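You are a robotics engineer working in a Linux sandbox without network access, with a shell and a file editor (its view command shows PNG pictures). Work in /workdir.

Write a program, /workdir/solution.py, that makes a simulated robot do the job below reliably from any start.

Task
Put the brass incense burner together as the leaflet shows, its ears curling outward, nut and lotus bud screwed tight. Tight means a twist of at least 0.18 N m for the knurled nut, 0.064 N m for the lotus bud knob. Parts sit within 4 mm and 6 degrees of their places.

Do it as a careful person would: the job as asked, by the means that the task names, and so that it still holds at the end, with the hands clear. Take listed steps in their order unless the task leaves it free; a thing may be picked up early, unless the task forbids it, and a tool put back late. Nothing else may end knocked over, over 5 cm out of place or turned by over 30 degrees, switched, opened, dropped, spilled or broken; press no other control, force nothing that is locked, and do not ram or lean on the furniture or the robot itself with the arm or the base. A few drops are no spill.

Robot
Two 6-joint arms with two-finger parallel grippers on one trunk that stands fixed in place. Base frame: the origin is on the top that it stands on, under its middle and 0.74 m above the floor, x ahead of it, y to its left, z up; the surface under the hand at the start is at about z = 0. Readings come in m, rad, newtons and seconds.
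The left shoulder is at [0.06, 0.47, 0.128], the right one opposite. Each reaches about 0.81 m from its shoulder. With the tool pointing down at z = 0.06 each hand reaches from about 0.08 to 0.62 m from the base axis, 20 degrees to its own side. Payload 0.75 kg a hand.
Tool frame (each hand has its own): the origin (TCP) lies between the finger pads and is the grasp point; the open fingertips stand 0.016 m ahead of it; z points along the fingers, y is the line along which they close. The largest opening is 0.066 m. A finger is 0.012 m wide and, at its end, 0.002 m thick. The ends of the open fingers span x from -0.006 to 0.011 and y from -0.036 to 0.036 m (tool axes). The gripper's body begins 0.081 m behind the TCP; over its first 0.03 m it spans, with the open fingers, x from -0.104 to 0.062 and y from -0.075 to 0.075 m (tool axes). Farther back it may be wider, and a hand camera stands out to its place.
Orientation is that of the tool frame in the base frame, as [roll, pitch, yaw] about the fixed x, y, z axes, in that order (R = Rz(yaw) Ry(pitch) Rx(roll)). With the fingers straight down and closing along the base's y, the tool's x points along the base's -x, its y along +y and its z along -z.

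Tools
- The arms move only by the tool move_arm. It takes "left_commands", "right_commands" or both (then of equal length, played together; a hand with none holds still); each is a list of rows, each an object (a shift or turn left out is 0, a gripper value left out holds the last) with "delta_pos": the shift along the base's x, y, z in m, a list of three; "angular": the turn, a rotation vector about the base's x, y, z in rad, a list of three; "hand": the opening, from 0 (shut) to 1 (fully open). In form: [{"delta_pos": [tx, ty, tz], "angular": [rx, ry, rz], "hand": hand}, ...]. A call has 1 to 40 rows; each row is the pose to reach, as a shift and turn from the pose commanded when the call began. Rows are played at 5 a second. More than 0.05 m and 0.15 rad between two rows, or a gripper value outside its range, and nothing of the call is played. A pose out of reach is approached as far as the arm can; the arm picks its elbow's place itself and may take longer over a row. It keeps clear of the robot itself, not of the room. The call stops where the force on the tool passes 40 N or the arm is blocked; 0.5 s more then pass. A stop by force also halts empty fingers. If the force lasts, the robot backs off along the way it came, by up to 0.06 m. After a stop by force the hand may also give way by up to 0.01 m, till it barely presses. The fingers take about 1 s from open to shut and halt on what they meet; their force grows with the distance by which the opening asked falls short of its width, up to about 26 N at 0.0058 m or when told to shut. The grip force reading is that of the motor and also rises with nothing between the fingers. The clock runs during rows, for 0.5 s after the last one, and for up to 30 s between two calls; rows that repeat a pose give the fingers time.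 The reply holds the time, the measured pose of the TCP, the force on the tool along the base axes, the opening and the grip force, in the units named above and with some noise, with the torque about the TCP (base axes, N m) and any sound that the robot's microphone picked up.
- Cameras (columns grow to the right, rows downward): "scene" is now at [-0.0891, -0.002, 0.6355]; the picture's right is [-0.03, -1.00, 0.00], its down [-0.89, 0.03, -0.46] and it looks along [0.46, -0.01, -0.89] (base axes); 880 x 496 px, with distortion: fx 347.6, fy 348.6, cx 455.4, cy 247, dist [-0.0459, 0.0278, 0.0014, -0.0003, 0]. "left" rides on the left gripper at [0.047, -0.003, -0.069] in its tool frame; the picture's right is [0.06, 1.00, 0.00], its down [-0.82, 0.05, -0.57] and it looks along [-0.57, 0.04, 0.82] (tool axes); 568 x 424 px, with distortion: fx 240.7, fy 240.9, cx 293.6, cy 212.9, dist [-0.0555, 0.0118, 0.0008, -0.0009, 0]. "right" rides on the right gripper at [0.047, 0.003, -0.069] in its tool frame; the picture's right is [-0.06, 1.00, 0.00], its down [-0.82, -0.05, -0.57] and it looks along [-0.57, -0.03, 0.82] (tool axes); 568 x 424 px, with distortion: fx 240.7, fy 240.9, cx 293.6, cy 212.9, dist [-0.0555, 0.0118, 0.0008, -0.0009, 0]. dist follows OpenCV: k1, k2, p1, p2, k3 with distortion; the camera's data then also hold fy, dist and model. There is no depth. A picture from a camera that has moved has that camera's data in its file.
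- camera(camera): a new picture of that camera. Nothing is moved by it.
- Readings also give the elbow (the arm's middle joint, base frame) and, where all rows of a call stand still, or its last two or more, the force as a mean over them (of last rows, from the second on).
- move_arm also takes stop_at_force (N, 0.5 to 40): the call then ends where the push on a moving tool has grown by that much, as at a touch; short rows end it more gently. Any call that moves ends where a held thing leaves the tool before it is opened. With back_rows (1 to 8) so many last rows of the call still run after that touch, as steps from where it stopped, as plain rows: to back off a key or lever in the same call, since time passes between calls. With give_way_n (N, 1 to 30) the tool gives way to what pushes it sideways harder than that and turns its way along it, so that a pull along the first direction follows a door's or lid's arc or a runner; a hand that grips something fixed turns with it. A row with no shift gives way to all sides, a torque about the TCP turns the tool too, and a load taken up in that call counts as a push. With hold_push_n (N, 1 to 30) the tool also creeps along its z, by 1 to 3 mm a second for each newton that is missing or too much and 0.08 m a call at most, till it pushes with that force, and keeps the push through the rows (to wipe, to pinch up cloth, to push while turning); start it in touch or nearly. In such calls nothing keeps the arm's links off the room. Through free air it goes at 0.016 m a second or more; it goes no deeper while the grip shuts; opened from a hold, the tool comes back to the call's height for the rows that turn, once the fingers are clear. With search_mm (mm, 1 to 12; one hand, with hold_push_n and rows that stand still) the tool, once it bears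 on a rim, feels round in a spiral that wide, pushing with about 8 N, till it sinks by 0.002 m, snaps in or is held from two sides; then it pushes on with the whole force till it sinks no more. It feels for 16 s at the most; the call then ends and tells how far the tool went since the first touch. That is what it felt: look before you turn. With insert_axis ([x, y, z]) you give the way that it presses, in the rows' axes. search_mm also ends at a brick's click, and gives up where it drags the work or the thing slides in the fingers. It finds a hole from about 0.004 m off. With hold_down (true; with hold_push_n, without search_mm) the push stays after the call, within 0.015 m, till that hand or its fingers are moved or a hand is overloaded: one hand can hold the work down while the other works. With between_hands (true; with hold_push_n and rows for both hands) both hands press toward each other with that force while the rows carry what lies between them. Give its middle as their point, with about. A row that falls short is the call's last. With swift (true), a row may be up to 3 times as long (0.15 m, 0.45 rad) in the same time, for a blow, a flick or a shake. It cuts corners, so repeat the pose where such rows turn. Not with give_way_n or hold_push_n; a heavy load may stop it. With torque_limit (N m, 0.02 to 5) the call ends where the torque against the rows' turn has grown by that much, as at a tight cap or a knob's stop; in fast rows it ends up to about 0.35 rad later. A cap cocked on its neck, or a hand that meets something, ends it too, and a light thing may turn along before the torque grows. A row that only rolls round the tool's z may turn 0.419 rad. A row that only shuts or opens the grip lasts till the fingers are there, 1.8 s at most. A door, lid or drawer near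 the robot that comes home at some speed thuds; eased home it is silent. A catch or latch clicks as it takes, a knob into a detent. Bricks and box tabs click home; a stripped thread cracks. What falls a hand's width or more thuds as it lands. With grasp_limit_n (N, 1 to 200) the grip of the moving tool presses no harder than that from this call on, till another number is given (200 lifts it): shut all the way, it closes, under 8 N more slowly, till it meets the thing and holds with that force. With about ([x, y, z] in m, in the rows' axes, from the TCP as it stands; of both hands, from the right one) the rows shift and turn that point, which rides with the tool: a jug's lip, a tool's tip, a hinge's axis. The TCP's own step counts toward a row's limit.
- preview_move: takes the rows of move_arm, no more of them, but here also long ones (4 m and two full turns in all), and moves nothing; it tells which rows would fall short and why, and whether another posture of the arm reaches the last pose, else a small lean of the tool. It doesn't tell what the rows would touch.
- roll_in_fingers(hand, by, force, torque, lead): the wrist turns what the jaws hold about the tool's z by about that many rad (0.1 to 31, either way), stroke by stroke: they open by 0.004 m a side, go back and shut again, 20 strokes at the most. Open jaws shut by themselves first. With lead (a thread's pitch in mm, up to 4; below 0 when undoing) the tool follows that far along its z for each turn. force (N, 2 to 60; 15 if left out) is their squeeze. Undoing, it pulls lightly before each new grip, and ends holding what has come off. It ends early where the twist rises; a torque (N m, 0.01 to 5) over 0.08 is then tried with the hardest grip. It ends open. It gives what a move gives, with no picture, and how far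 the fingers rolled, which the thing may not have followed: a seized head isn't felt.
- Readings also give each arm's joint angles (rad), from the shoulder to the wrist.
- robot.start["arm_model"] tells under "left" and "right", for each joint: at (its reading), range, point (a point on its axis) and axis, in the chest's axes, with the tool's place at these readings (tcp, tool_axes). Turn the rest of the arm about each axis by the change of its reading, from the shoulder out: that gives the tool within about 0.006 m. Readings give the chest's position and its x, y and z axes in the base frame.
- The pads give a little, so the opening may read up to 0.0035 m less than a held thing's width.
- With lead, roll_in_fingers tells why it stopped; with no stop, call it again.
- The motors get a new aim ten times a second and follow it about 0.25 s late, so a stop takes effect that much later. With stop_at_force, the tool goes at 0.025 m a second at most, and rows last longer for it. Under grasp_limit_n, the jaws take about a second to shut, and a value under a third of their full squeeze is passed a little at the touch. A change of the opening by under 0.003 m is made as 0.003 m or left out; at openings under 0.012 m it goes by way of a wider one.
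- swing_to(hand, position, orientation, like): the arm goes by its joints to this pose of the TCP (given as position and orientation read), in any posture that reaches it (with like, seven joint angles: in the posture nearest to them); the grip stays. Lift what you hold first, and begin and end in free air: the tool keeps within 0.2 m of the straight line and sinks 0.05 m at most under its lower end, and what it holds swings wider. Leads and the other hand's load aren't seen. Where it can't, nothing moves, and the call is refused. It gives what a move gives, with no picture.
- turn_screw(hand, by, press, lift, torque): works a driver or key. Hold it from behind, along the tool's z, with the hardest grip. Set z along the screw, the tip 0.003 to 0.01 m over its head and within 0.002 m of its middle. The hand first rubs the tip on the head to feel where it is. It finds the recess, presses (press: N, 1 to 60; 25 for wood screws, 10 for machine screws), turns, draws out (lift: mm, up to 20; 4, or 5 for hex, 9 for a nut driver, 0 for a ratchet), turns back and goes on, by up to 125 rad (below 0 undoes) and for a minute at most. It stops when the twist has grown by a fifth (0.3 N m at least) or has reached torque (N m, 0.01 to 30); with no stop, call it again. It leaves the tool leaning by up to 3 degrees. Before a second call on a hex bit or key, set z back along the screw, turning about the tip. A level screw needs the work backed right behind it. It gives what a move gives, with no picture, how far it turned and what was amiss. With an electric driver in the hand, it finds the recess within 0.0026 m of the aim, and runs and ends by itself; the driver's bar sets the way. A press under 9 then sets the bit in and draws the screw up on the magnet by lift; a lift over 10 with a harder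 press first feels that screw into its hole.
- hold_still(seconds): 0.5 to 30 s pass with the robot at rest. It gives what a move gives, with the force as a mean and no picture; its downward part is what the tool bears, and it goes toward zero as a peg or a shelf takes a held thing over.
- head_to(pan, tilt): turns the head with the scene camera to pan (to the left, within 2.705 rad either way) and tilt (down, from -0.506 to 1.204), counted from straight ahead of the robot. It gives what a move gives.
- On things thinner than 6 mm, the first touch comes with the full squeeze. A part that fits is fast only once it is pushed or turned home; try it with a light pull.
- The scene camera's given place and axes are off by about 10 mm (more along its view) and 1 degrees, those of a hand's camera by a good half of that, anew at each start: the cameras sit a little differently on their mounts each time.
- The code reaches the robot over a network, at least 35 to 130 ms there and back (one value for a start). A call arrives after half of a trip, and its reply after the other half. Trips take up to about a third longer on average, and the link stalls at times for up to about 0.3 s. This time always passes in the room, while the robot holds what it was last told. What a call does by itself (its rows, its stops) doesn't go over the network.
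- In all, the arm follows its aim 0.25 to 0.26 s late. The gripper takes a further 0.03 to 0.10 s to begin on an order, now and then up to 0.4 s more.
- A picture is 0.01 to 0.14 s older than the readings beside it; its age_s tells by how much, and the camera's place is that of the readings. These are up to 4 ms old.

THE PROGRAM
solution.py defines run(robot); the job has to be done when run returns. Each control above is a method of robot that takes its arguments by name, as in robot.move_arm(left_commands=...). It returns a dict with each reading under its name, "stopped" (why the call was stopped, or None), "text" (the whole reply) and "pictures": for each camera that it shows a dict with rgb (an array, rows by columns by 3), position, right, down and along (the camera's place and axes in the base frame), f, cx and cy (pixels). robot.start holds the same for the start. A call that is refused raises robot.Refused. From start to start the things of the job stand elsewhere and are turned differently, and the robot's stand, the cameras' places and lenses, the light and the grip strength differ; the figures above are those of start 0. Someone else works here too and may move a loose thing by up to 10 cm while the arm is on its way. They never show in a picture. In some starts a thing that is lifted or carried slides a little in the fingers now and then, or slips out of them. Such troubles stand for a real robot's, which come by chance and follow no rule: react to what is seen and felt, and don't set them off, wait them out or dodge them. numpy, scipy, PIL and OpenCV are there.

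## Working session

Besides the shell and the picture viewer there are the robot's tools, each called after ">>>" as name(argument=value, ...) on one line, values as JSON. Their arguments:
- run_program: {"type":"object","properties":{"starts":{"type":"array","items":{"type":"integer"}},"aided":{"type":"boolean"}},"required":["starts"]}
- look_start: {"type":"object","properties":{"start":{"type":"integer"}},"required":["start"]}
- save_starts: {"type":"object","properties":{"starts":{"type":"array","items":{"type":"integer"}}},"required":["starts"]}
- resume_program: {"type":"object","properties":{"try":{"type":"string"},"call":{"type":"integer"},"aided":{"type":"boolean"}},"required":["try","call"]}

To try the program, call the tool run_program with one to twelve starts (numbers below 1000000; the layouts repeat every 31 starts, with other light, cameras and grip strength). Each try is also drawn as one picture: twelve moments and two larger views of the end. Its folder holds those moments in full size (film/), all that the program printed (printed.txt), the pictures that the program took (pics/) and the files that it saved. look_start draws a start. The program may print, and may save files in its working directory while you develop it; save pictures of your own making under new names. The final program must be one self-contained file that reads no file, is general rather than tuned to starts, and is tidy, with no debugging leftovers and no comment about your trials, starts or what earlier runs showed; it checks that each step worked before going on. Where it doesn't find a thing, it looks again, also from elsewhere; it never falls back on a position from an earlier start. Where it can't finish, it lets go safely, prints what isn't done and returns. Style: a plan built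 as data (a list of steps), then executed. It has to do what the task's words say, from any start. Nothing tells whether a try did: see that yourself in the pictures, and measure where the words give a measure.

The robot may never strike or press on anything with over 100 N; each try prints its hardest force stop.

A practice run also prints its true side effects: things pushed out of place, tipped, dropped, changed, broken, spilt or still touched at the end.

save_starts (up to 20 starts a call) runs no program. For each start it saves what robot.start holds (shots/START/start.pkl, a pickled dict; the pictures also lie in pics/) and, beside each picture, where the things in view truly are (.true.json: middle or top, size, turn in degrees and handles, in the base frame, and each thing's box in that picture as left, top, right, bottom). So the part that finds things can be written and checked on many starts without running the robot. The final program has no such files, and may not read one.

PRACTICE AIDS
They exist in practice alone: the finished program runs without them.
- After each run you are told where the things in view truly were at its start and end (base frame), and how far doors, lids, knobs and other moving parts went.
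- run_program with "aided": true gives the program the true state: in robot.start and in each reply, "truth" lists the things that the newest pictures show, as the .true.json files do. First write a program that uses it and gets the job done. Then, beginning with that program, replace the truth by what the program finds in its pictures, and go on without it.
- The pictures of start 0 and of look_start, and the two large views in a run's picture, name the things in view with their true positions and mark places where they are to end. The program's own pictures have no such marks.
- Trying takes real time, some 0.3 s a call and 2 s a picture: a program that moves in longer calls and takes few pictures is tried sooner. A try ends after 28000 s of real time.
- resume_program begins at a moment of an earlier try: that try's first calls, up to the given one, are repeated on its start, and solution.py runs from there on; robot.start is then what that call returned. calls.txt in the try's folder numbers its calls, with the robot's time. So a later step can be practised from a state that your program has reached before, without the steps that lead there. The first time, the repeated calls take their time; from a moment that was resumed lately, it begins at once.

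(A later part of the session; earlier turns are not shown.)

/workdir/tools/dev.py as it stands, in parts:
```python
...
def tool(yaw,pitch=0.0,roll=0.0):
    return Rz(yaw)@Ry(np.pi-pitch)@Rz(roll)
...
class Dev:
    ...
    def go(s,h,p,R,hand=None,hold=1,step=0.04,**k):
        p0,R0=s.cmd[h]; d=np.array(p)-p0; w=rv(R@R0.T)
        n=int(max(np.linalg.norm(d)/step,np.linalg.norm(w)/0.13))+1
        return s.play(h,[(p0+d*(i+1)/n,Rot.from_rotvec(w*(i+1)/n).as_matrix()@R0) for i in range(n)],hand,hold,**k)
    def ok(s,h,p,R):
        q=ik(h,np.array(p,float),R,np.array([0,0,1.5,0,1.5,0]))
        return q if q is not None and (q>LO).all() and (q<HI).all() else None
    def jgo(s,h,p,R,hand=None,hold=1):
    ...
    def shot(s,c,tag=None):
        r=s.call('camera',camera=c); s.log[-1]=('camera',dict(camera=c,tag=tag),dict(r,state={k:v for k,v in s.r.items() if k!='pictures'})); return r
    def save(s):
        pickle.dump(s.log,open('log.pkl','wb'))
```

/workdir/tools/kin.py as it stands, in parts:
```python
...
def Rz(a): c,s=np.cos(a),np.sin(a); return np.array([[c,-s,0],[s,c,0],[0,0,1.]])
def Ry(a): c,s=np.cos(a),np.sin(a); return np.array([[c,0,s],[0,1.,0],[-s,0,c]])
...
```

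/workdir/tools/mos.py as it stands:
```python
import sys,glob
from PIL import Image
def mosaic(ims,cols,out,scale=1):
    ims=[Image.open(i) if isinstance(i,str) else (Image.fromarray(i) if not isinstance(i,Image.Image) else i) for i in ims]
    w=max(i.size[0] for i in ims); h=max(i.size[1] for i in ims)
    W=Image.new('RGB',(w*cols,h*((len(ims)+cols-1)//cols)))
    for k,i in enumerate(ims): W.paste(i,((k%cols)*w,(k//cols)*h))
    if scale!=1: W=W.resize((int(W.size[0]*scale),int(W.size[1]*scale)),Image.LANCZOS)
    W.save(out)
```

View /workdir/view/a.png

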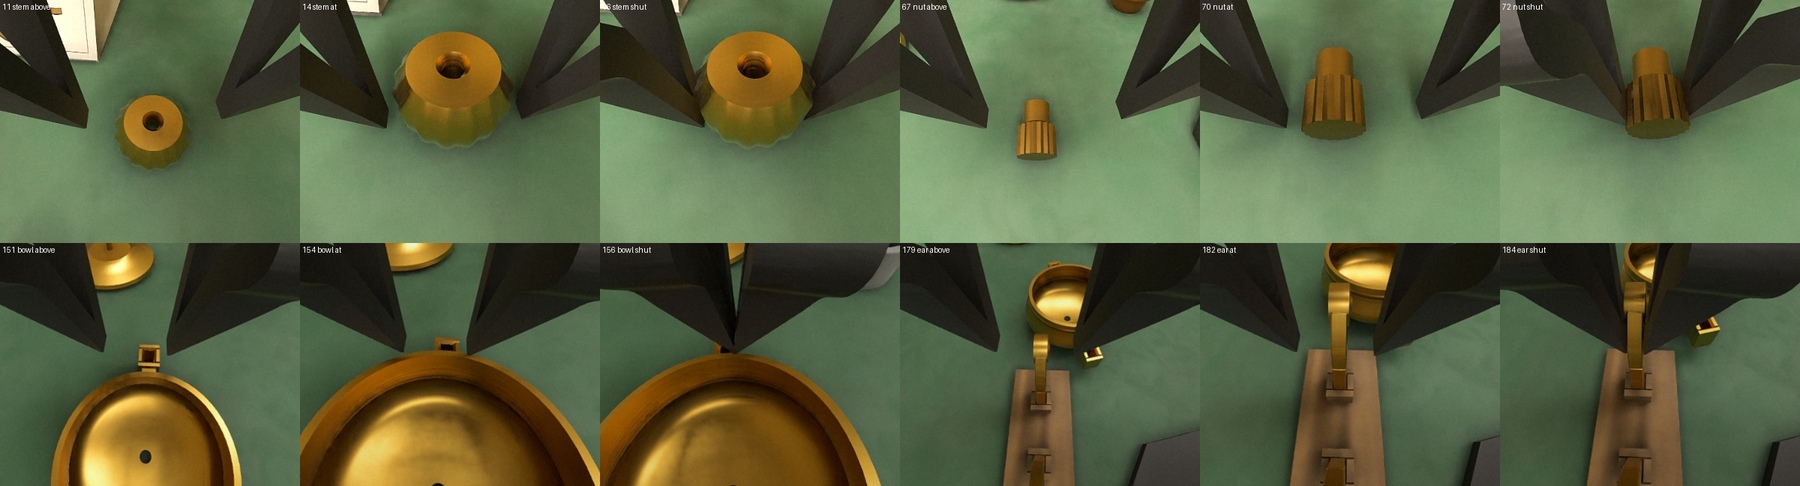

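```bash
cd /workdir
cat > tools/vis.py <<'E'
import numpy as np, cv2
from scipy.spatial.transform import Rotation as Rot
def rotvec(w): return cv2.Rodrigues(np.asarray(w,float))[0]
class View:
    def __init__(s,pic):
        s.rgb=pic['rgb']; s.img=cv2.GaussianBlur(s.rgb.astype(np.float32),(0,0),0.6)
        s.f=np.array([pic['f'],pic['fy']]); s.c0=np.array([pic['cx'],pic['cy']]); s.dist=np.array(pic['dist'])
        U,_,V=np.linalg.svd(np.array([pic['right'],pic['down'],pic['along']]).T)
        s.R=U@V; s.p=np.array(pic['position'],float); s.h,s.w=s.rgb.shape[:2]
    def pix(s,X):
        z=np.maximum(X[...,2],1e-3); x=X[...,0]/z; y=X[...,1]/z; r=np.minimum(x*x+y*y,3.0); k1,k2,p1,p2,_=s.dist
        g=1+r*(k1+k2*r)
        return np.stack([x*g+2*p1*x*y+p2*(r+2*x*x),y*g+p1*(r+2*y*y)+2*p2*x*y],-1)*s.f+s.c0
    def proj(s,W): return s.pix((np.asarray(W)-s.p)@s.R)
    def rays(s,uv):
        K=np.array([[s.f[0],0,s.c0[0]],[0,s.f[1],s.c0[1]],[0,0,1]])
        n=cv2.undistortPoints(np.asarray(uv,float).reshape(-1,1,2),K,s.dist).reshape(-1,2)
        return np.c_[n,np.ones(len(n))]
    def sample(s,uv,img=None):
        uv=uv.astype(np.float32)
        return cv2.remap(s.img if img is None else img,uv[...,0],uv[...,1],cv2.INTER_LINEAR,borderMode=cv2.BORDER_REPLICATE)
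def hidden(prof,X,c):
    a,b=prof[:-1],prof[1:]; d=c-X
    L=np.linalg.norm(d,axis=1)[:,None]
    dz=b[:,1]-a[:,1]; dz=np.where(abs(dz)<1e-6,1e-6,dz); k=(b[:,0]-a[:,0])/dz
    r0=a[:,0]+k*(X[:,2:]-a[:,1]); r1=k*d[:,2:]
    A=(d[:,:2]**2).sum(1)[:,None]-r1**2; B=(X[:,:2]*d[:,:2]).sum(1)[:,None]-r0*r1; C=(X[:,:2]**2).sum(1)[:,None]-r0**2
    D=B*B-A*C; ok=D>0; S=np.sqrt(np.where(ok,D,0)); out=np.zeros(len(X),bool)
    for t in((-B+S)/A,(-B-S)/A):
        u=(X[:,2:]+t*d[:,2:]-a[:,1])/dz
        out|=(ok&(t*L>0.0012)&(t<1)&(u>=0)&(u<=1)).any(1)
    return out
def contour(prof,c,step=0.002,crease=0.6):
    """prof runs counter-clockwise (outside to the right). returns seg index, fraction, azimuth, kind(0 circle,1 limb)"""
    e=prof[1:]-prof[:-1]; ln=np.linalg.norm(e,axis=1); n=np.c_[e[:,1],-e[:,0]]/ln[:,None]
    rc=np.hypot(c[0],c[1]); ac=np.arctan2(c[1],c[0]); out=[]
    k=n[:,0]*prof[:-1,0]+n[:,1]*(prof[:-1,1]-c[2])
    for i in range(len(e)):
        if abs(k[i])<n[i,0]*rc:
            m=max(int(ln[i]/step+.5),1); u=(np.arange(m)+.5)/m; a=np.arccos(k[i]/(n[i,0]*rc))
            for sg in(1,-1): out.append(np.c_[np.full(m,i),u,np.full(m,ac+sg*a),np.ones(m)])
        if i and prof[i,0]>5e-4:
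            m=max(int(2*np.pi*prof[i,0]/step),12); a=np.arange(m)*2*np.pi/m
            f0,f1=(n[j,0]*rc*np.cos(a)>k[j] for j in(i-1,i))
            sil=f0!=f1; keep=sil|(f0&(n[i-1]@n[i]<np.cos(crease)))
            out.append(np.c_[np.full(m,i),np.zeros(m),ac+a,np.where(sil,2,0)][keep])
    return np.concatenate(out)
def points(prof,K):
    i=K[:,0].astype(int); e=prof[i+1]-prof[i]; rz=prof[i]+K[:,1:2]*e; ca,sa=np.cos(K[:,2]),np.sin(K[:,2])
    X=np.c_[rz[:,0]*ca,rz[:,0]*sa,rz[:,1]]
    e=e/np.linalg.norm(e,axis=1)[:,None]
    T=np.where(K[:,3:]==1,np.c_[e[:,0]*ca,e[:,0]*sa,e[:,1]],np.c_[-sa,ca,0*sa])
    return X,T
def normals(v,Xc,Tc):
    uv=v.pix(Xc); t=v.pix(Xc+1e-4*Tc)-uv; t/=np.linalg.norm(t,axis=1)[:,None]+1e-12
    return uv,np.c_[t[:,1],-t[:,0]]
def find_edges(v,uv,n,reach):
    s=np.arange(-reach-1,reach+1.01,0.5); t=np.c_[-n[:,1],n[:,0]]
    base=uv[:,None]+s[None,:,None]*n[:,None]
    I=sum(v.sample(base+o*t[:,None]) for o in(-1,0,1))/3
    g=np.linalg.norm((I[:,2:]-I[:,:-2])/(np.maximum(I[:,2:],I[:,:-2]).mean(1,keepdims=True)+25),axis=2); s=s[1:-1]
    pk=(g[:,1:-1]>=g[:,2:])&(g[:,1:-1]>g[:,:-2])
    sc=pk*np.minimum(g[:,1:-1],0.2)*np.exp(-0.5*(s[1:-1]/(0.6*reach))**2)
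    j=sc.argmax(1)+1; i=np.arange(len(uv)); a,b,c=g[i,j-1],g[i,j],g[i,j+1]
    off=s[j]+0.25*np.clip((a-c)/np.minimum(a-2*b+c,-1e-9),-1,1)
    w=np.where(sc.max(1)>0,np.clip((b-0.02)/0.08,0,1),0)
    w*=(uv[:,0]>2)&(uv[:,0]<v.w-3)&(uv[:,1]>2)&(uv[:,1]<v.h-3)
    return off,w
E
cat > tools/prof.py <<'E'
import numpy as np
PROF={
'foot':[(0,0),(66,0),(66,4),(63,8),(29,20),(4,20),(4,78),(2.5,80),(0,80)],
'stem':[(5.5,0),(17,0),(24.7,12),(24.7,24),(17,36),(5.5,36),(5.5,0)],
'bowl':[(5,0),(28,0),(46,8),(56,24),(56,34),(51,46),(52,52),(51,56),(46,56),(46,30),(40,14),(24,5),(5,5),(5,0)],
'neck':[(24.5,6),(41,6),(41,0),(45,0),(45,6),(54,6),(54,10),(28.5,12),(28.5,28),(24.5,28),(24.5,6)],
'cup':[(0,0),(20,0),(23,4),(23,20),(27.5,20),(27.5,36),(25,36),(25,31),(0,31)],
'lid':[(0,0),(36,0),(36,3),(33.5,6),(33.5,32),(24,42),(11,49),(11,61),(3,61),(3,71),(1.5,73),(0,73)],
'nut':[(4.5,10),(4.5,0),(9.5,0),(9.5,18),(13.3,18),(13.3,39),(0,39)],
'knob':[(3,8),(3,0),(9.5,0),(9.5,7),(13.3,17),(12,26),(6,35),(0,42)],
}
PROF={k:np.array(v,float)/1e3 for k,v in PROF.items()}
E
cat > tools/ov.py <<'E'
import sys,pickle; sys.path.insert(0,'/workdir/tools')
from vis import *; from mos import *; from kin import *
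def pose_of(o):
    n=o['name'].split()[-1]; c=np.array(o['centre']); H=o['size'][2]
    if o['tilt']>80 and n in('nut','knob'):
        R=Rz(np.radians(o['yaw']))@Ry(-np.pi/2)
    else: R=np.eye(3)
    return R,c-R[:,2]*H/2
def vis_pts(v,prof,R,t,step=0.002):
    c=R.T@(v.p-t); K=contour(prof,c,step); X,T=points(prof,K); k=~hidden(prof,X,c)
    return K[k],X[k],T[k]
def draw(v,uvs,zoom=3,pad=14,box=None):
    A=np.concatenate(uvs)
    x0,y0=np.maximum(A.min(0)-pad,0).astype(int); x1,y1=np.minimum(A.max(0)+pad,[v.w,v.h]).astype(int)
    if box: x0,y0,x1,y1=box
    if zoom>20: zoom=zoom/max(x1-x0,y1-y0)
    im=cv2.resize(v.rgb[y0:y1,x0:x1],None,fx=zoom,fy=zoom,interpolation=cv2.INTER_CUBIC)
    for uv,col in zip(uvs,[(0,255,255),(255,0,255),(255,255,255),(255,0,0),(0,0,255)]*9):
        for u in uv: cv2.circle(im,tuple((((u-[x0,y0]+.5)*zoom-.5)*16).round().astype(int).tolist()),16,col,-1,cv2.LINE_AA,4)
    return im[::-1,::-1].copy()
E
python3 - <<'E'
import sys; sys.path.insert(0,'tools')
from ov import *; from prof import PROF
L=pickle.load(open('runs/006_start0/log.pkl','rb'))
ims=[]
for i,(n,k,r) in enumerate(L):
    if n=='camera':
        v=View(r['pictures'][k['camera']]); nm=k['tag'].split()[-1]
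        if nm not in PROF: continue
        o=[o for o in r['truth'] if o['name']==k['tag']]
        if not o: continue
        R,t=pose_of(o[0]); K,X,T=vis_pts(v,PROF[nm],R,t,0.004)
        uv=v.proj(X@R.T+t)
        if uv[:,1].mean()<15: continue
        im=draw(v,[uv],290); cv2.putText(im,str(i),(2,12),0,.45,(255,255,255)); ims.append(im)
mosaic(ims,6,'view/a.png')
E
```

```text
(no output)
```

View /workdir/view/a.png

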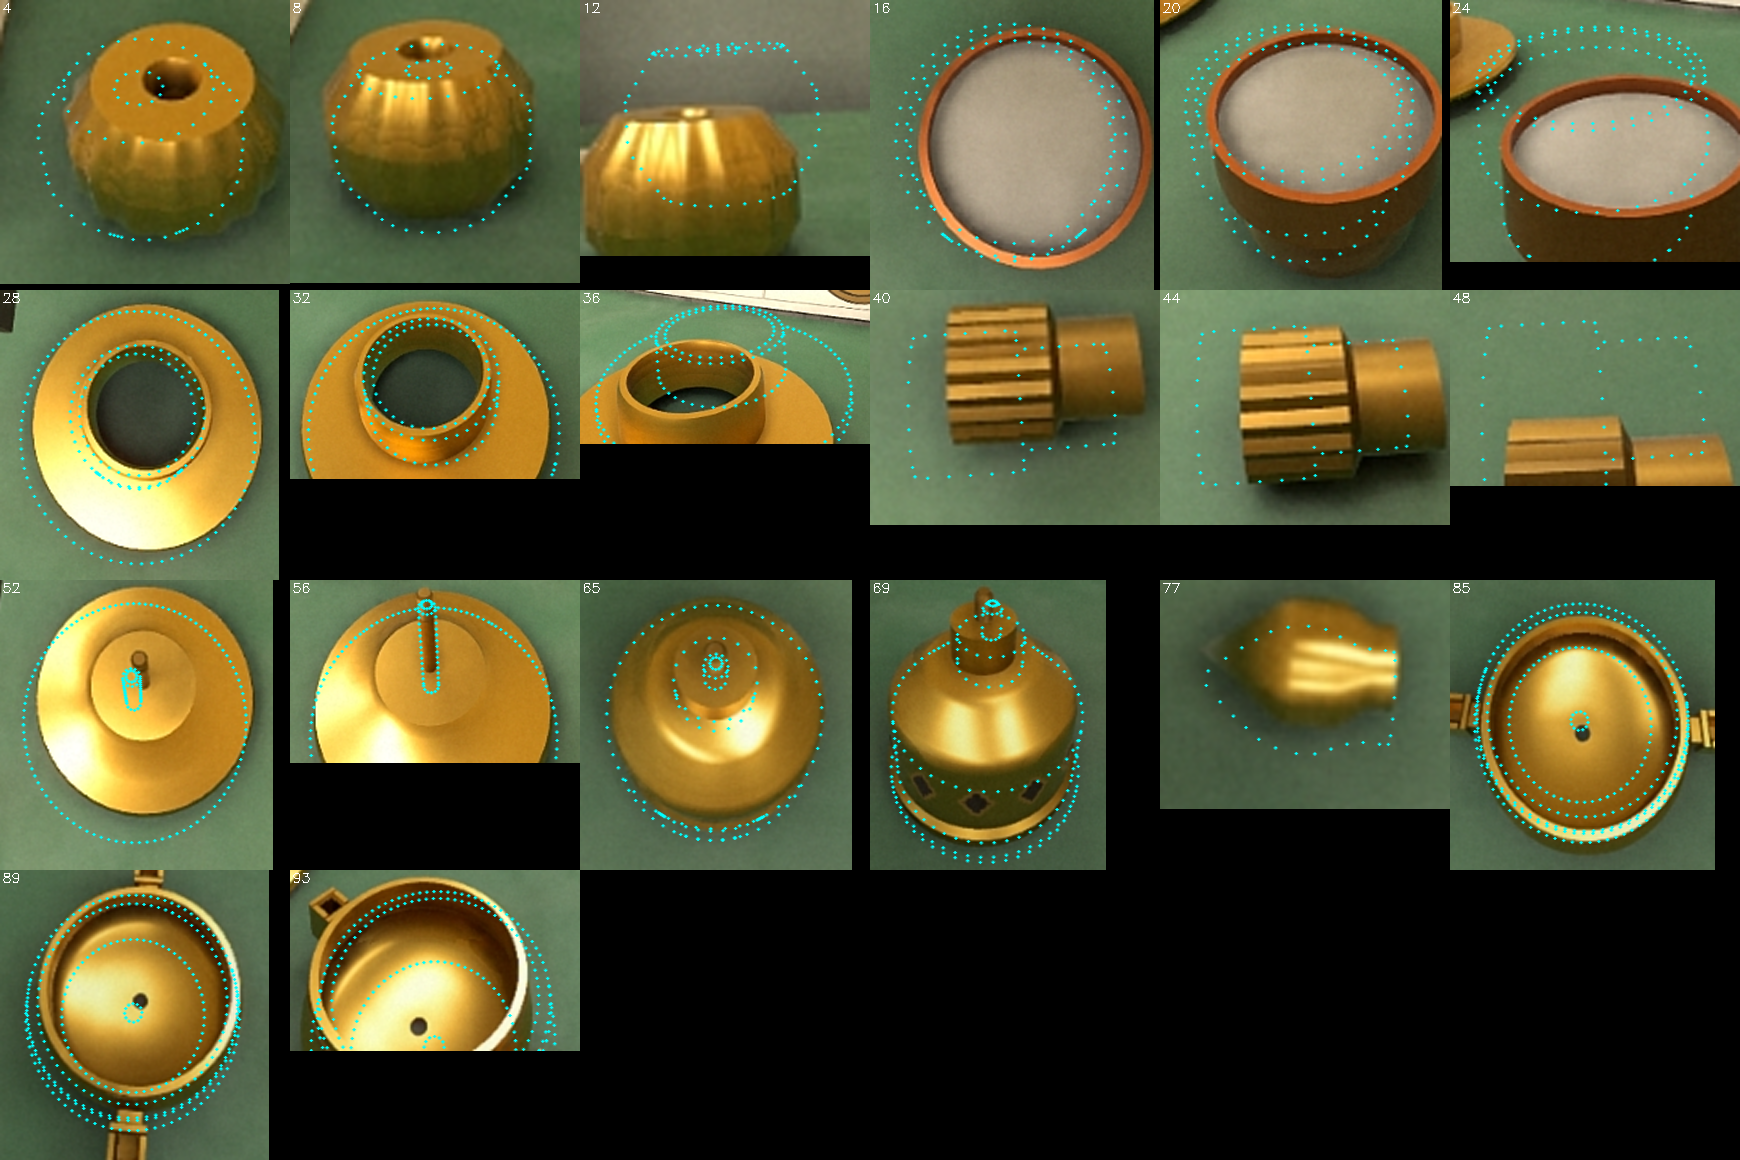

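```bash
cd /workdir; cat > tools/col.py <<'E'
def hand_points(width=0.066):
    P=[]
    for s in(-1,1):
        for z,x0,x1,t in((0.014,-0.004,0.009,0.003),(-0.005,-0.01,0.014,0.008),(-0.03,-0.018,0.022,0.018),(-0.06,-0.028,0.03,0.028)):
            P+=[(x,s*(width/2+u),z) for x in(x0,x1) for u in(0,t)]
    P+=[(x,y,z) for z in(-0.081,-0.111) for x in(-0.035,0,0.04) for y in(-0.075,-0.04,0,0.04,0.075)]
    P+=[(x,y,z) for x,z in((-0.07,-0.085),(-0.104,-0.085),(-0.115,-0.125),(0.062,-0.081),(0.058,-0.06),(0.062,-0.11),(0.04,-0.16),(-0.06,-0.16),(0.03,-0.21),(-0.03,-0.21)) for y in(-0.025,0.025)]
    return np.array(P)
def clearance(h,p,R,obs,width=0.066):
    W=hand_points(width)@R.T+p; c=W[:,2].min()
    for x,y,r,top in obs:
        c=min(c,np.maximum(np.hypot(W[:,0]-x,W[:,1]-y)-r,W[:,2]-top).min())
    return c
def obstacles(truth):
    O=[(0,0,0.06,0.06),(0,0,0.045,0.7),(0.06,0.47,0.11,0.2),(0.06,-0.47,0.11,0.2)]
    for n,o in truth.items():
        c=o['centre']
        if n=='leaflet': O+=[(c[0],c[1]+d,0.11,0.27) for d in(-.16,-.08,0,.08,.16)]
        elif n=='foot': O+=[(c[0],c[1],0.066,0.02),(c[0],c[1],0.02,0.08)]
        else: O.append((c[0],c[1],max(o['size'][:2])/2+(.01 if n in('nut','knob') else 0),o['foot_top_z'][1]))
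    return O
E
cat tools/kin.py tools/dev.py tools/col.py > solution.py; cat >> solution.py <<'E'
def run(robot):
    d=Dev(robot)
    try: main(d)
    finally: d.save()
def main(d):
    rng=np.random.default_rng(int(abs(d.r['left_position'][0])*1e4))
    home={'left':([0.27,0.42,0.24],tool(-0.2)),'right':([0.27,-0.42,0.24],tool(0.2))}
    for h in home: d.jgo(h,*home[h])
    d.shot('scene','scene')
    jobs=[('foot',p,.17) for p in(0,0,.3,.6,.9,1.0)]+[('bowl',p,.16) for p in(0,0,.3,.6,.9,1.0,1.0)]+[('stand',p,.15) for p in(0,.3,.7,.9,.9)]+[(n,p,.12) for n in('lid','cup','neck','knob','nut','stem') for p in(0,.9)]
    for h in('right','left'):
      for n,pitch,dist in jobs:
        if (d.truth[n]['centre'][1]>0)!=(h=='left') and n not in('foot',): continue
        for it in range(600):
            c=np.array(d.truth[n]['centre'])+[0,0,0.02 if n=='stand' else 0]
            yaw=rng.uniform(-np.pi,np.pi) if n!='stand' or it>300 else np.radians(d.truth[n]['yaw'])+np.pi/2*rng.choice([-1,1] if pitch>.5 else [0,1,2,3])
            R=tool(yaw,pitch+rng.uniform(-.1,.1))
            ray=R@(np.array([-0.57,0,0.82])+(0.42 if pitch<.7 else .25)*np.array([0.82,0,0.57])); ray/=np.linalg.norm(ray)
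            p=c-ray*dist*(1+it/1500)-R@[0.047,0,-0.069]; p[2]=max(p[2],0.045)
            up=np.array([p[0],p[1],0.19])
            qs=[d.ok(h,p+(up-p)*u,R) for u in(0,.5,1)]
            if any(q is None or abs(q[4])<0.35 or abs(q[3])>1.7 or abs(q[5])>2.6 for q in qs): continue
            if min(clearance(h,p+(up-p)*u,R,obstacles(d.truth)) for u in(0,.3,.6,1))>0.02: break
        else: print('none',n,pitch); continue
        d.jgo(h,up,R); d.go(h,p,R); d.shot(h,d.truth[n]['name']); d.go(h,up,R)
        d.jgo(h,np.array([0.27,0.25 if h=='left' else -0.25,0.22]),tool(-0.8 if h=='left' else 0.8))
      d.jgo(h,*home[h])
E
```

```text
(no output)
```

>>> run_program(starts=[7,1], aided=true)

```text
start 7: the program ran to its end; ended at 315 s after 179 calls; force stops 0; side effects: none; picture: runs/009_start7/film.png
truly, at the start (base frame, m): burner foot middle [0.269, -0.076, 0.04], turned 8.0 degrees; burner stem middle [0.147, -0.098, 0.018], turned 164.0 degrees; burner bowl middle [0.134, 0.162, 0.028], turned 91.0 degrees; burner ear middle [0.225, 0.307, 0.05], turned -114.0 degrees; burner ear middle [0.258, 0.377, 0.05], turned 66.0 degrees; burner neck middle [0.374, -0.238, 0.014], turned -22.0 degrees; copper ash cup middle [0.416, -0.379, 0.018], turned -169.0 degrees; burner lid middle [0.296, 0.071, 0.037], turned 97.0 degrees; knurled nut middle [0.158, 0.007, 0.013], turned -107.0 degrees; lotus bud knob middle [0.453, 0.188, 0.013], turned -154.0 degrees; ear stand middle [0.242, 0.342, 0.014], turned -114.0 degrees; leaflet middle [0.611, 0.069, 0.133], turned -87.0 degrees
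truly, at the end (base frame, m): burner foot middle [0.269, -0.076, 0.04], turned 8.0 degrees; burner stem middle [0.147, -0.098, 0.018], turned 164.0 degrees; burner bowl middle [0.188, 0.11, 0.028], turned 91.0 degrees; burner ear middle [0.225, 0.307, 0.05], turned -114.0 degrees; burner ear middle [0.258, 0.377, 0.05], turned 66.0 degrees; burner neck middle [0.374, -0.238, 0.014], turned -22.0 degrees; copper ash cup middle [0.416, -0.379, 0.018], turned -169.0 degrees; burner lid middle [0.296, 0.071, 0.037], turned 97.0 degrees; knurled nut middle [0.158, 0.007, 0.013], turned -107.0 degrees; lotus bud knob middle [0.453, 0.188, 0.013], turned -154.0 degrees; ear stand middle [0.242, 0.342, 0.014], turned -114.0 degrees
none foot 0
none foot 0
none knob 0
none nut 0.9

start 1: the program ran to its end; ended at 357 s after 201 calls; force stops 0; side effects: none; picture: runs/009_start1/film.png
truly, at the start (base frame, m): burner foot middle [0.229, 0.051, 0.04], turned 95.0 degrees; burner stem middle [0.338, 0.167, 0.018], turned -99.0 degrees; burner bowl middle [0.233, -0.147, 0.028], turned 43.0 degrees; burner ear middle [0.348, -0.319, 0.05], turned 109.0 degrees; burner ear middle [0.373, -0.393, 0.05], turned -71.0 degrees; burner neck middle [0.046, 0.211, 0.014], turned -107.0 degrees; copper ash cup middle [0.285, 0.342, 0.018], turned 11.0 degrees; burner lid middle [0.077, -0.137, 0.037], turned 78.0 degrees; knurled nut middle [0.17, 0.173, 0.013], turned -153.0 degrees; lotus bud knob middle [0.356, 0.084, 0.013], turned -64.0 degrees; ear stand middle [0.36, -0.356, 0.014], turned 109.0 degrees
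truly, at the end (base frame, m): burner foot middle [0.229, 0.051, 0.04], turned 95.0 degrees; burner stem middle [0.338, 0.167, 0.018], turned -99.0 degrees; burner bowl middle [0.233, -0.147, 0.028], turned 43.0 degrees; burner ear middle [0.348, -0.319, 0.05], turned 109.0 degrees; burner ear middle [0.373, -0.393, 0.05], turned -71.0 degrees; burner neck middle [0.046, 0.211, 0.014], turned -107.0 degrees; copper ash cup middle [0.285, 0.342, 0.018], turned 11.0 degrees; burner lid middle [0.077, -0.137, 0.037], turned 78.0 degrees; knurled nut middle [0.187, 0.248, 0.013], turned -31.0 degrees; lotus bud knob middle [0.356, 0.084, 0.013], turned -64.0 degrees; ear stand middle [0.36, -0.356, 0.014], turned 109.0 degrees
```

```bash
cd /workdir; cat >> tools/vis.py <<'E'
def edge_maps(v):
    if not hasattr(v,'E'):
        m=cv2.dilate(v.img,np.ones((3,3)))+25
        gx,gy=(cv2.Sobel(v.img,cv2.CV_32F,a,1-a,scale=0.25)/m for a in(1,0))
        xx,yy,xy=(gx*gx).sum(2),(gy*gy).sum(2),(gx*gy).sum(2)
        G=[np.sqrt(np.maximum(np.cos(a)**2*xx+np.sin(a)**2*yy+np.sin(2*a)*xy,0)) for a in np.arange(8)*np.pi/8]
        v.E=np.stack([np.pad(cv2.GaussianBlur(np.clip((G[k]-G[(k+4)%8])/0.15,0,1).astype(np.float32),(0,0),1.2),1) for k in range(8)])
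    return v.E
def coarse(v,X,T,R,t,rng,scales=(0.94,1,1.06)):
    E=edge_maps(v); best=(-1,t); g=np.arange(-rng,rng+1,2); 
    k=np.linspace(0,len(X)-1,min(len(X),150)).astype(int); X,T=X[k],T[k]
    mid=X.mean(0)@R.T+t
    for sc in scales:
        t1=t+(mid-v.p)*(sc-1)
        uv,n=normals(v,(X@R.T+t1-v.p)@v.R,T@R.T@v.R)
        b=np.round(np.arctan2(n[:,1],n[:,0])/(np.pi/8)).astype(int)%8
        x=np.clip(np.round(uv[:,0])[:,None].astype(int)+g+1,0,v.w+1); y=np.clip(np.round(uv[:,1])[:,None].astype(int)+g+1,0,v.h+1)
        S=E[b[:,None,None],y[:,:,None],x[:,None,:]].mean(0)
        j,i=np.unravel_index(S.argmax(),S.shape)
        if S[j,i]>best[0]:
            m=(mid+t1-t-v.p)@v.R; u=v.pix(m)+[g[i],g[j]]
            best=(S[j,i],t1+v.R@(v.rays(u)[0]*m[2]-m))
    return best
def lin(v,X,T,R,t,reach):
    W=X@R.T; Xc=(W+t-v.p)@v.R; uv,n=normals(v,Xc,T@R.T@v.R)
    off,w=find_edges(v,uv,n,reach)
    G=np.stack([((v.pix(Xc+1e-5*e)-uv)*n).sum(1)/1e-5 for e in np.eye(3)],1)@v.R.T
    w=w/(1+(off/max(0.3*reach,0.5))**2)
    return G,np.c_[G,np.cross(W,G)],off,w,uv
E
cat > tools/bundle.py <<'E'
import sys; sys.path.insert(0,'/workdir/tools')
from ov import *
SPEC={
'foot':("[(0,0),(66,0),(66,z1),(r2,z2),(r3,z3),(rr,z3),(rr,z4),(r5,80),(0,80)]",dict(z1=4,r2=63,z2=8,r3=29,z3=20,rr=4,z4=78,r5=2.5)),
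'stem':("[(rh,0),(r1,0),(r2,z2),(r2,36-z2),(r1,36),(rh,36),(rh,0)]",dict(rh=5.5,r1=17,r2=24.7,z2=12)),
'bowl':("[(rh,0),(r0,0),(r1,z1),(56,z2),(56,z3),(r4,z4),(r5,z5),(r6,56),(ri,56),(ri,30),(40,16),(24,zf),(rh,zf),(rh,0)]",dict(rh=5,r0=28,r1=46,z1=8,z2=24,z3=34,r4=51,z4=46,r5=52,z5=52,r6=51,ri=46,zf=5)),
'neck':("[(ri,zb),(rs0,zb),(rs0,0),(rs,0),(rs,zb),(54,zb),(54,z1),(ro,z2),(ro,28),(ri,28),(ri,zb)]",dict(ri=24.5,zb=6,rs0=41,rs=45,z1=10,ro=28.5,z2=12)),
'cup':("[(0,0),(r0,0),(r1,z1),(r1,z2),(27.5,z2),(27.5,36),(ri,36),(ri,za),(0,za)]",dict(r0=20,r1=23,z1=4,z2=20,ri=25,za=31)),
'lid':("[(0,0),(36,0),(36,z0),(r1,z1),(r1,z2),(r3,z3),(rb,z4),(rb,z5),(rs,z5),(rs,71),(1.5,73),(0,73)]",dict(z0=3,r1=33.5,z1=6,z2=32,r3=24,z3=42,rb=11,z4=49,z5=61,rs=3)),
'nut':("[(rh,10),(rh,0),(r1,0),(r1,z1),(r2,z1),(r2,39),(0,39)]",dict(rh=4.5,r1=9.5,z1=18,r2=13.3)),
'knob':("[(rh,8),(rh,0),(r1,0),(r1,z1),(r2,z2),(r3,z3),(r4,35),(0,42)]",dict(rh=3,r1=9.5,z1=7,r2=13.3,z2=17,r3=12,z3=26,r4=6)),
}
def mk(n,p): return np.array(eval(SPEC[n][0],dict(p)),float)/1e3
def samples(n,runs):
    S=[]
    for run in runs:
        L=pickle.load(open(f'/workdir/runs/{run}/log.pkl','rb'))
        for i,(c,k,r) in enumerate(L):
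            if c!='camera' or k['camera']=='scene': continue
            o=[o for o in r['truth'] if o['name'].endswith(n)]
            if not o or not k['tag'] or n not in k['tag']: continue
            o=o[0]
            if o['centre'][2]>0.045 and (o['tilt']>4): continue
            v=View(r['pictures'][k['camera']]); R,t=pose_of(o)
            u=v.proj(o['centre'])
            if u[1]<30: continue
            S.append(dict(v=v,R=R,t=t,R0=R,t0=t,id=f'{run[:3]}{run[-1]}:{i}',cam=k['camera'],state=r['state'],run=run))
    return S
def finger_free(v,uv):
    return 1.0
def bundle(n,S,free=True,its=14):
    p=dict(SPEC[n][1]); names=list(p); p0=np.array([p[k] for k in names],float)
    for s in S:
        K,X,T=vis_pts(s['v'],mk(n,p),s['R'],s['t']); s['t']=coarse(s['v'],X,T,s['R'],s['t'],36,(.9,.95,1,1.05,1.1))[1]
    for it in range(its):
        reach=[8,6,6,5,4,4,4,3,3,3][it] if it<10 else 2
        prof=mk(n,p); m=len(names); H=np.zeros((m+6*len(S),)*2); b=np.zeros(len(H))
        for j,s in enumerate(S):
            K,X,T=vis_pts(s['v'],prof,s['R'],s['t'],0.0015)
            G,J,off,w,uv=lin(s['v'],X,T,s['R'],s['t'],reach); s['uv']=uv; s['q']=(w>0.5).mean()
            Jp=np.stack([(((points(mk(n,dict(p,**{k:p[k]+.01})),K)[0]-X)@s['R'].T)*G).sum(1)/.01 for k in names],1)
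            A=np.c_[Jp,J]; ix=np.r_[:m,m+6*j:m+6*j+6]
            H[np.ix_(ix,ix)]+=A.T@(A*w[:,None]); b[ix]+=A.T@(w*off)
            pr=np.r_[[1/.01**2]*3,[1/.03**2]*3]*4; ix=ix[m:]
            H[ix,ix]+=pr; b[ix]-=pr*np.r_[s['t']-s['t0'],Rot.from_matrix(s['R']@s['R0'].T).as_rotvec()]
        pr=1/1.0**2 if free and it>=2 else 1e8
        H[range(m),range(m)]+=pr; b[:m]-=pr*(np.array([p[k] for k in names])-p0)
        x=np.linalg.solve(H,b)
        for k,dx in zip(names,x): p[k]+=dx
        for j,s in enumerate(S):
            s['t']=s['t']+x[m+6*j:m+6*j+3]; s['R']=rotvec(x[m+6*j+3:m+6*j+6])@s['R']
    return p
if __name__=='__main__':
    ims=[]
    for n in sys.argv[2:]:
        S=samples(n,['006_start0','008_start0','009_start7','009_start1'])
        p=bundle(n,S); print(n,len(S),{k:round(float(x),1) for k,x in p.items()},np.round([s['q'] for s in S],1))
        for s in S[::max(1,len(S)//int(sys.argv[1]))][:int(sys.argv[1])]:
            im=draw(s['v'],[s['uv'][::2]],345,8); cv2.putText(im,s['id'],(2,12),0,.45,(255,255,255)); ims.append(im)
    mosaic(ims,5,'/workdir/view/a.png')
E
python3 tools/bundle.py 10 foot bowl
```

```text
foot 25 {'z1': 3.9, 'r2': 66.4, 'z2': 6.3, 'r3': 29.8, 'z3': 20.9, 'rr': 3.9, 'z4': 76.9, 'r5': 3.0} [0.9 0.6 0.5 0.9 0.8 0.7 0.3 0.6 0.7 0.7 0.8 0.5 0.7 0.8 0.8 0.8 0.7 0.7
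 0.6 0.8 0.8 0.7 0.6 0.7 0.3]
bowl 20 {'rh': 4.4, 'r0': 24.1, 'r1': 49.2, 'z1': 10.0, 'z2': 22.5, 'z3': 29.6, 'r4': 50.7, 'z4': 43.7, 'r5': 50.4, 'z5': 51.9, 'r6': 50.2, 'ri': 46.4, 'zf': 3.5} [0.8 0.8 0.9 0.9 0.9 0.9 0.3 0.3 0.8 0.7 0.8 0.7 0.6 0.3 0.2 0.7 0.3 0.7
 0.4 0.4]
```

View /workdir/view/a.png

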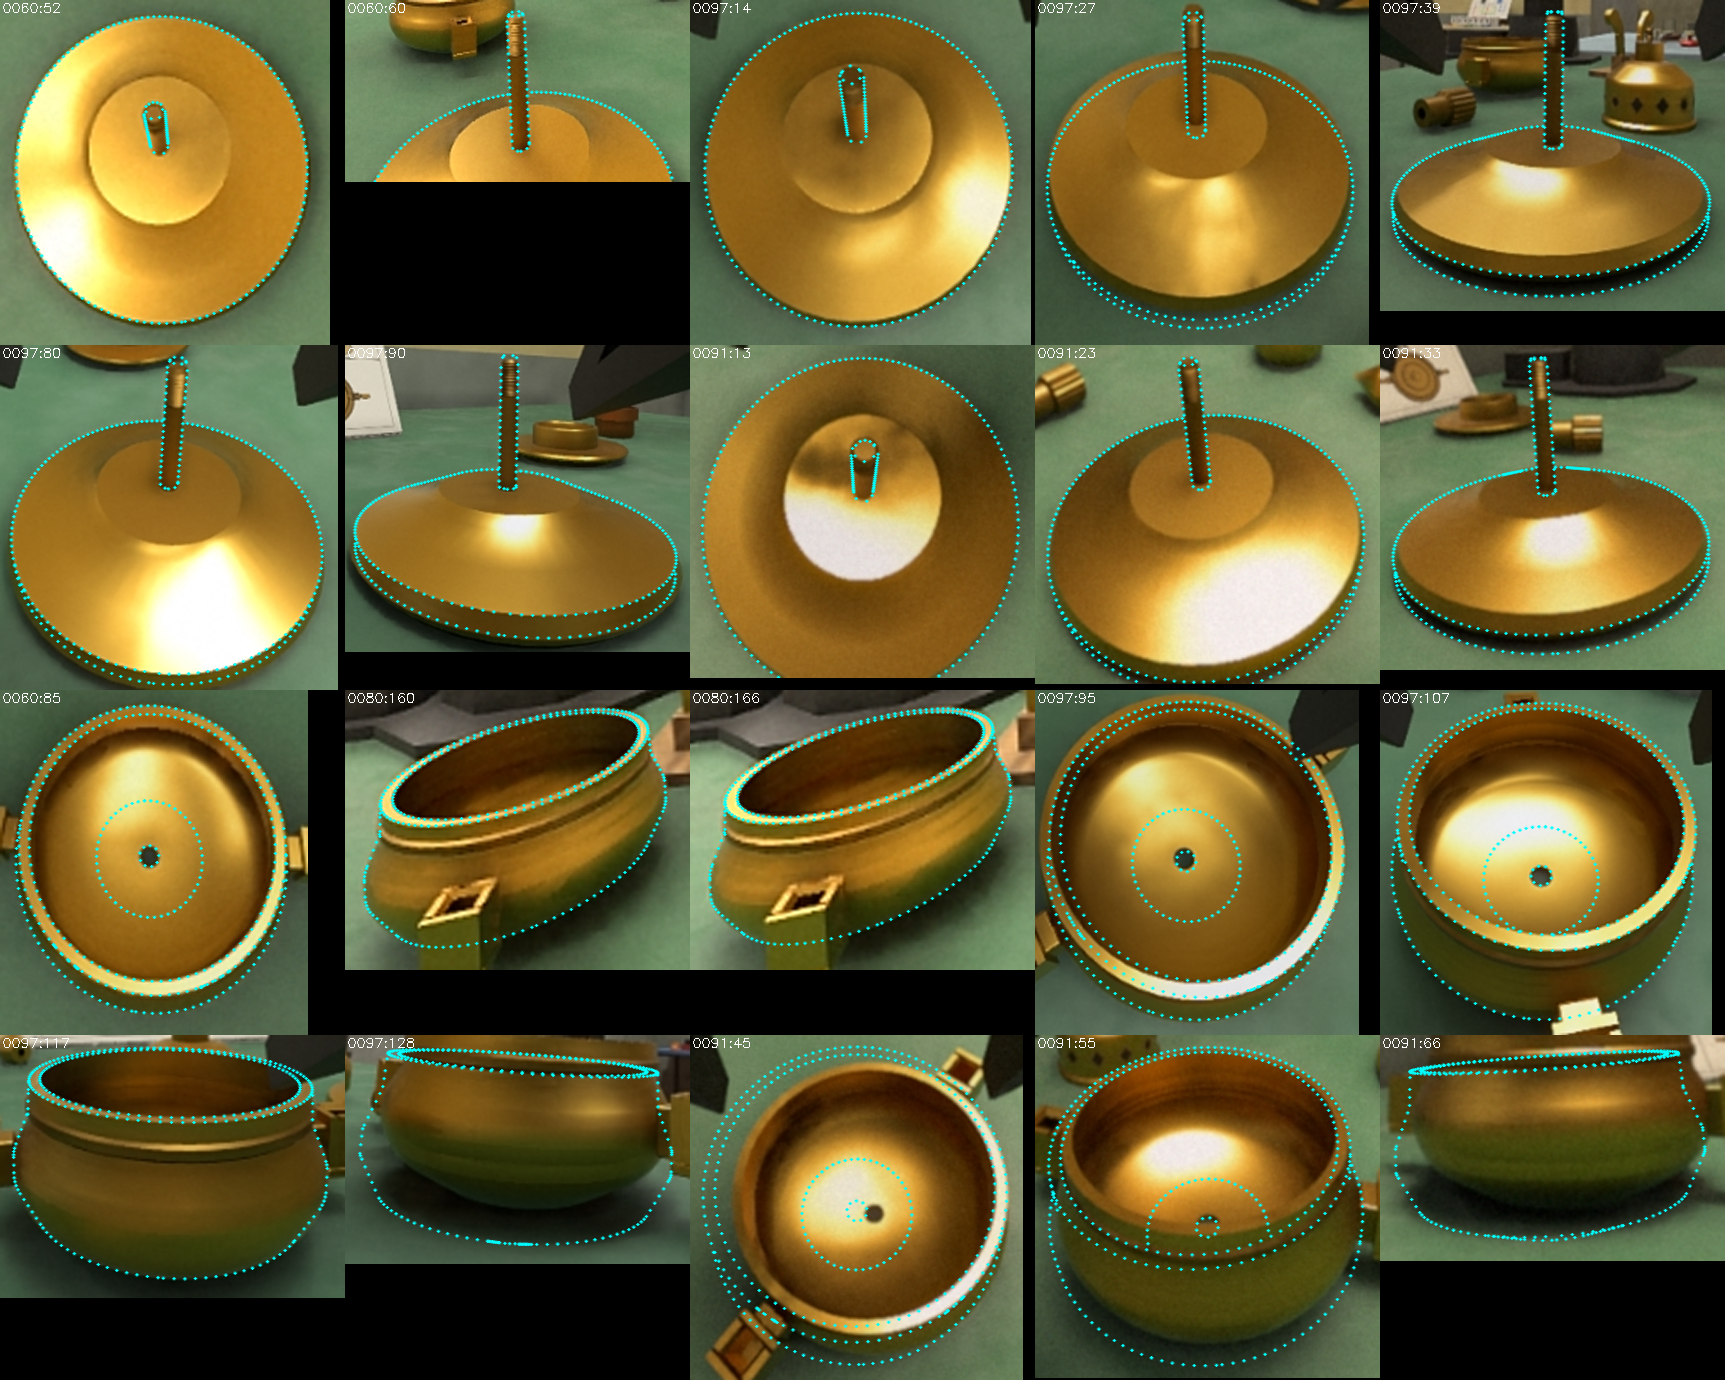

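```bash
cd /workdir; python3 - <<'E'
import sys; sys.path.insert(0,'tools')
from ov import *
np.set_printoptions(precision=2,suppress=True,linewidth=200)
for s in range(0,31,2):
    st=pickle.load(open(f'shots/{s}/start.pkl','rb')); o=[]
    for c in('scene','left','right'):
        I=st['pictures'][c]['rgb'].astype(float); R,G,B=I.transpose(2,0,1)
        m=(G>1.15*R)&(G>1.1*B)&(G>40); t=np.median(I[m],0); w=(R-B)/(R+G+B+30)
        o.append(f"{t.astype(int)} w {np.percentile(w[m],[50,99])}")
    print(s,*o)
ims=[]
for run,ix in(('009_start7',(39,107,128)),('009_start1',(23,55,150)),('008_start0',(133,184,105))):
    L=pickle.load(open(f'runs/{run}/log.pkl','rb'))
    for i in ix:
        while L[i][0]!='camera': i+=1
        I=L[i][2]['pictures'][L[i][1]['camera']]['rgb'][::-1,::-1]; R,G,B=cv2.GaussianBlur(I.astype(float),(0,0),.6).transpose(2,0,1)
        w=(R-B)/(R+G+B+30)
        ims+=[I[100:,84:484].copy(),cv2.applyColorMap(np.clip((w+.1)/.6*255,0,255).astype(np.uint8),cv2.COLORMAP_TURBO)[100:,84:484,::-1].copy()]
mosaic(ims,6,'view/a.png',.7)
E
```

```text
0 [ 81 106  75] w [0.02 0.06] [ 84 109  78] w [0.02 0.04] [100 126  88] w [0.03 0.05]
2 [118 146 102] w [0.04 0.07] [136 168 120] w [0.04 0.05] [157 193 148] w [0.02 0.06]
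4 [71 90 64] w [0.03 0.04] [ 85 105  73] w [0.04 0.05] [76 97 67] w [0.04 0.05]
6 [ 93 122  84] w [0.03 0.05] [ 89 116  82] w [0.02 0.04] [ 79 105  72] w [0.03 0.05]
8 [ 98 126  89] w [0.03 0.07] [ 94 121  86] w [0.02 0.04] [ 93 119  84] w [0.03 0.08]
10 [ 80 109  79] w [0.   0.05] [ 86 109  75] w [0.03 0.06] [ 80 103  71] w [0.03 0.05]
12 [ 79 106  80] w [-0.01  0.02] [108 141 106] w [0.   0.03] [67 92 71] w [-0.02 -0.  ]
14 [ 90 113  84] w [0.02 0.04] [111 136 102] w [0.02 0.04] [118 145 106] w [0.03 0.04]
16 [ 95 116  80] w [0.05 0.06] [ 97 125  90] w [0.02 0.04] [118 147 105] w [0.03 0.05]
18 [ 88 111  78] w [0.03 0.08] [111 135  94] w [0.05 0.06] [102 132  86] w [0.05 0.11]
20 [ 86 112  79] w [0.02 0.07] [ 86 103  71] w [0.05 0.07] [ 89 113  78] w [0.03 0.06]
22 [ 89 112  74] w [0.05 0.08] [ 99 123  84] w [0.04 0.06] [101 128  86] w [0.04 0.08]
24 [ 96 122  85] w [0.03 0.06] [103 129  91] w [0.04 0.05] [122 154 109] w [0.03 0.08]
26 [ 85 102  71] w [0.05 0.07] [104 126  88] w [0.05 0.06] [123 148 105] w [0.05 0.06]
28 [103 132  94] w [0.02 0.04] [115 145 103] w [0.03 0.05] [ 99 130  95] w [0.01 0.04]
30 [ 85 105  74] w [0.04 0.06] [ 99 128  90] w [0.03 0.05] [102 135  96] w [0.02 0.04]
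```

View /workdir/view/a.png

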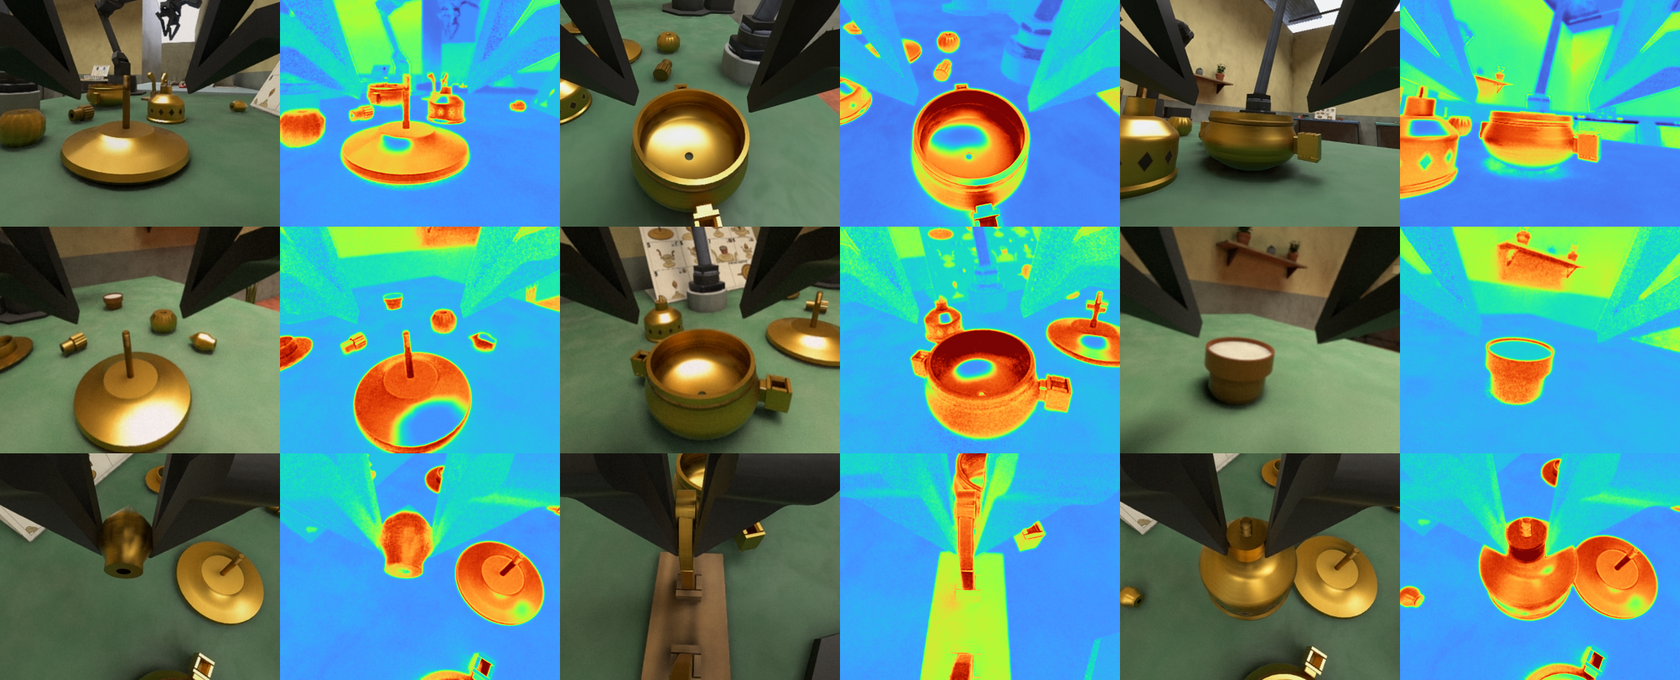

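```bash
cd /workdir
python3 - <<'E'
import sys; sys.path.insert(0,'tools')
from ov import *
ims=[]
for run in('009_start7','009_start1'):
    L=pickle.load(open(f'runs/{run}/log.pkl','rb'))
    for i,(c,k,r) in enumerate(L):
        if c=='camera' and k['tag']=='ear stand':
            v=View(r['pictures'][k['camera']]); o=[o for o in r['truth'] if o['name']=='ear stand'][0]
            u=v.proj(np.array(o['centre'])+[0,0,.03]); 
            box=[int(np.clip(u[0]-130,0,308)),int(np.clip(u[1]-100,0,224))]; box+=[box[0]+260,box[1]+200]
            im=draw(v,[np.zeros((1,2))],1.7,box=box); cv2.putText(im,f'{run[-1]}:{i}',(2,12),0,.45,(255,255,255)); ims.append(im)
L=pickle.load(open(f'runs/008_start0/log.pkl','rb'))
I=L[67][2]['pictures']['right']['rgb']; ims.append(cv2.resize((255*(I/255)**.6).astype(np.uint8),(442,330)))
I=L[72][2]['pictures']['right']['rgb']; ims.append(cv2.resize((255*(I/255)**.6).astype(np.uint8),(442,330)))
mosaic(ims,4,'view/a.png')
E
```

```text
(no output)
```

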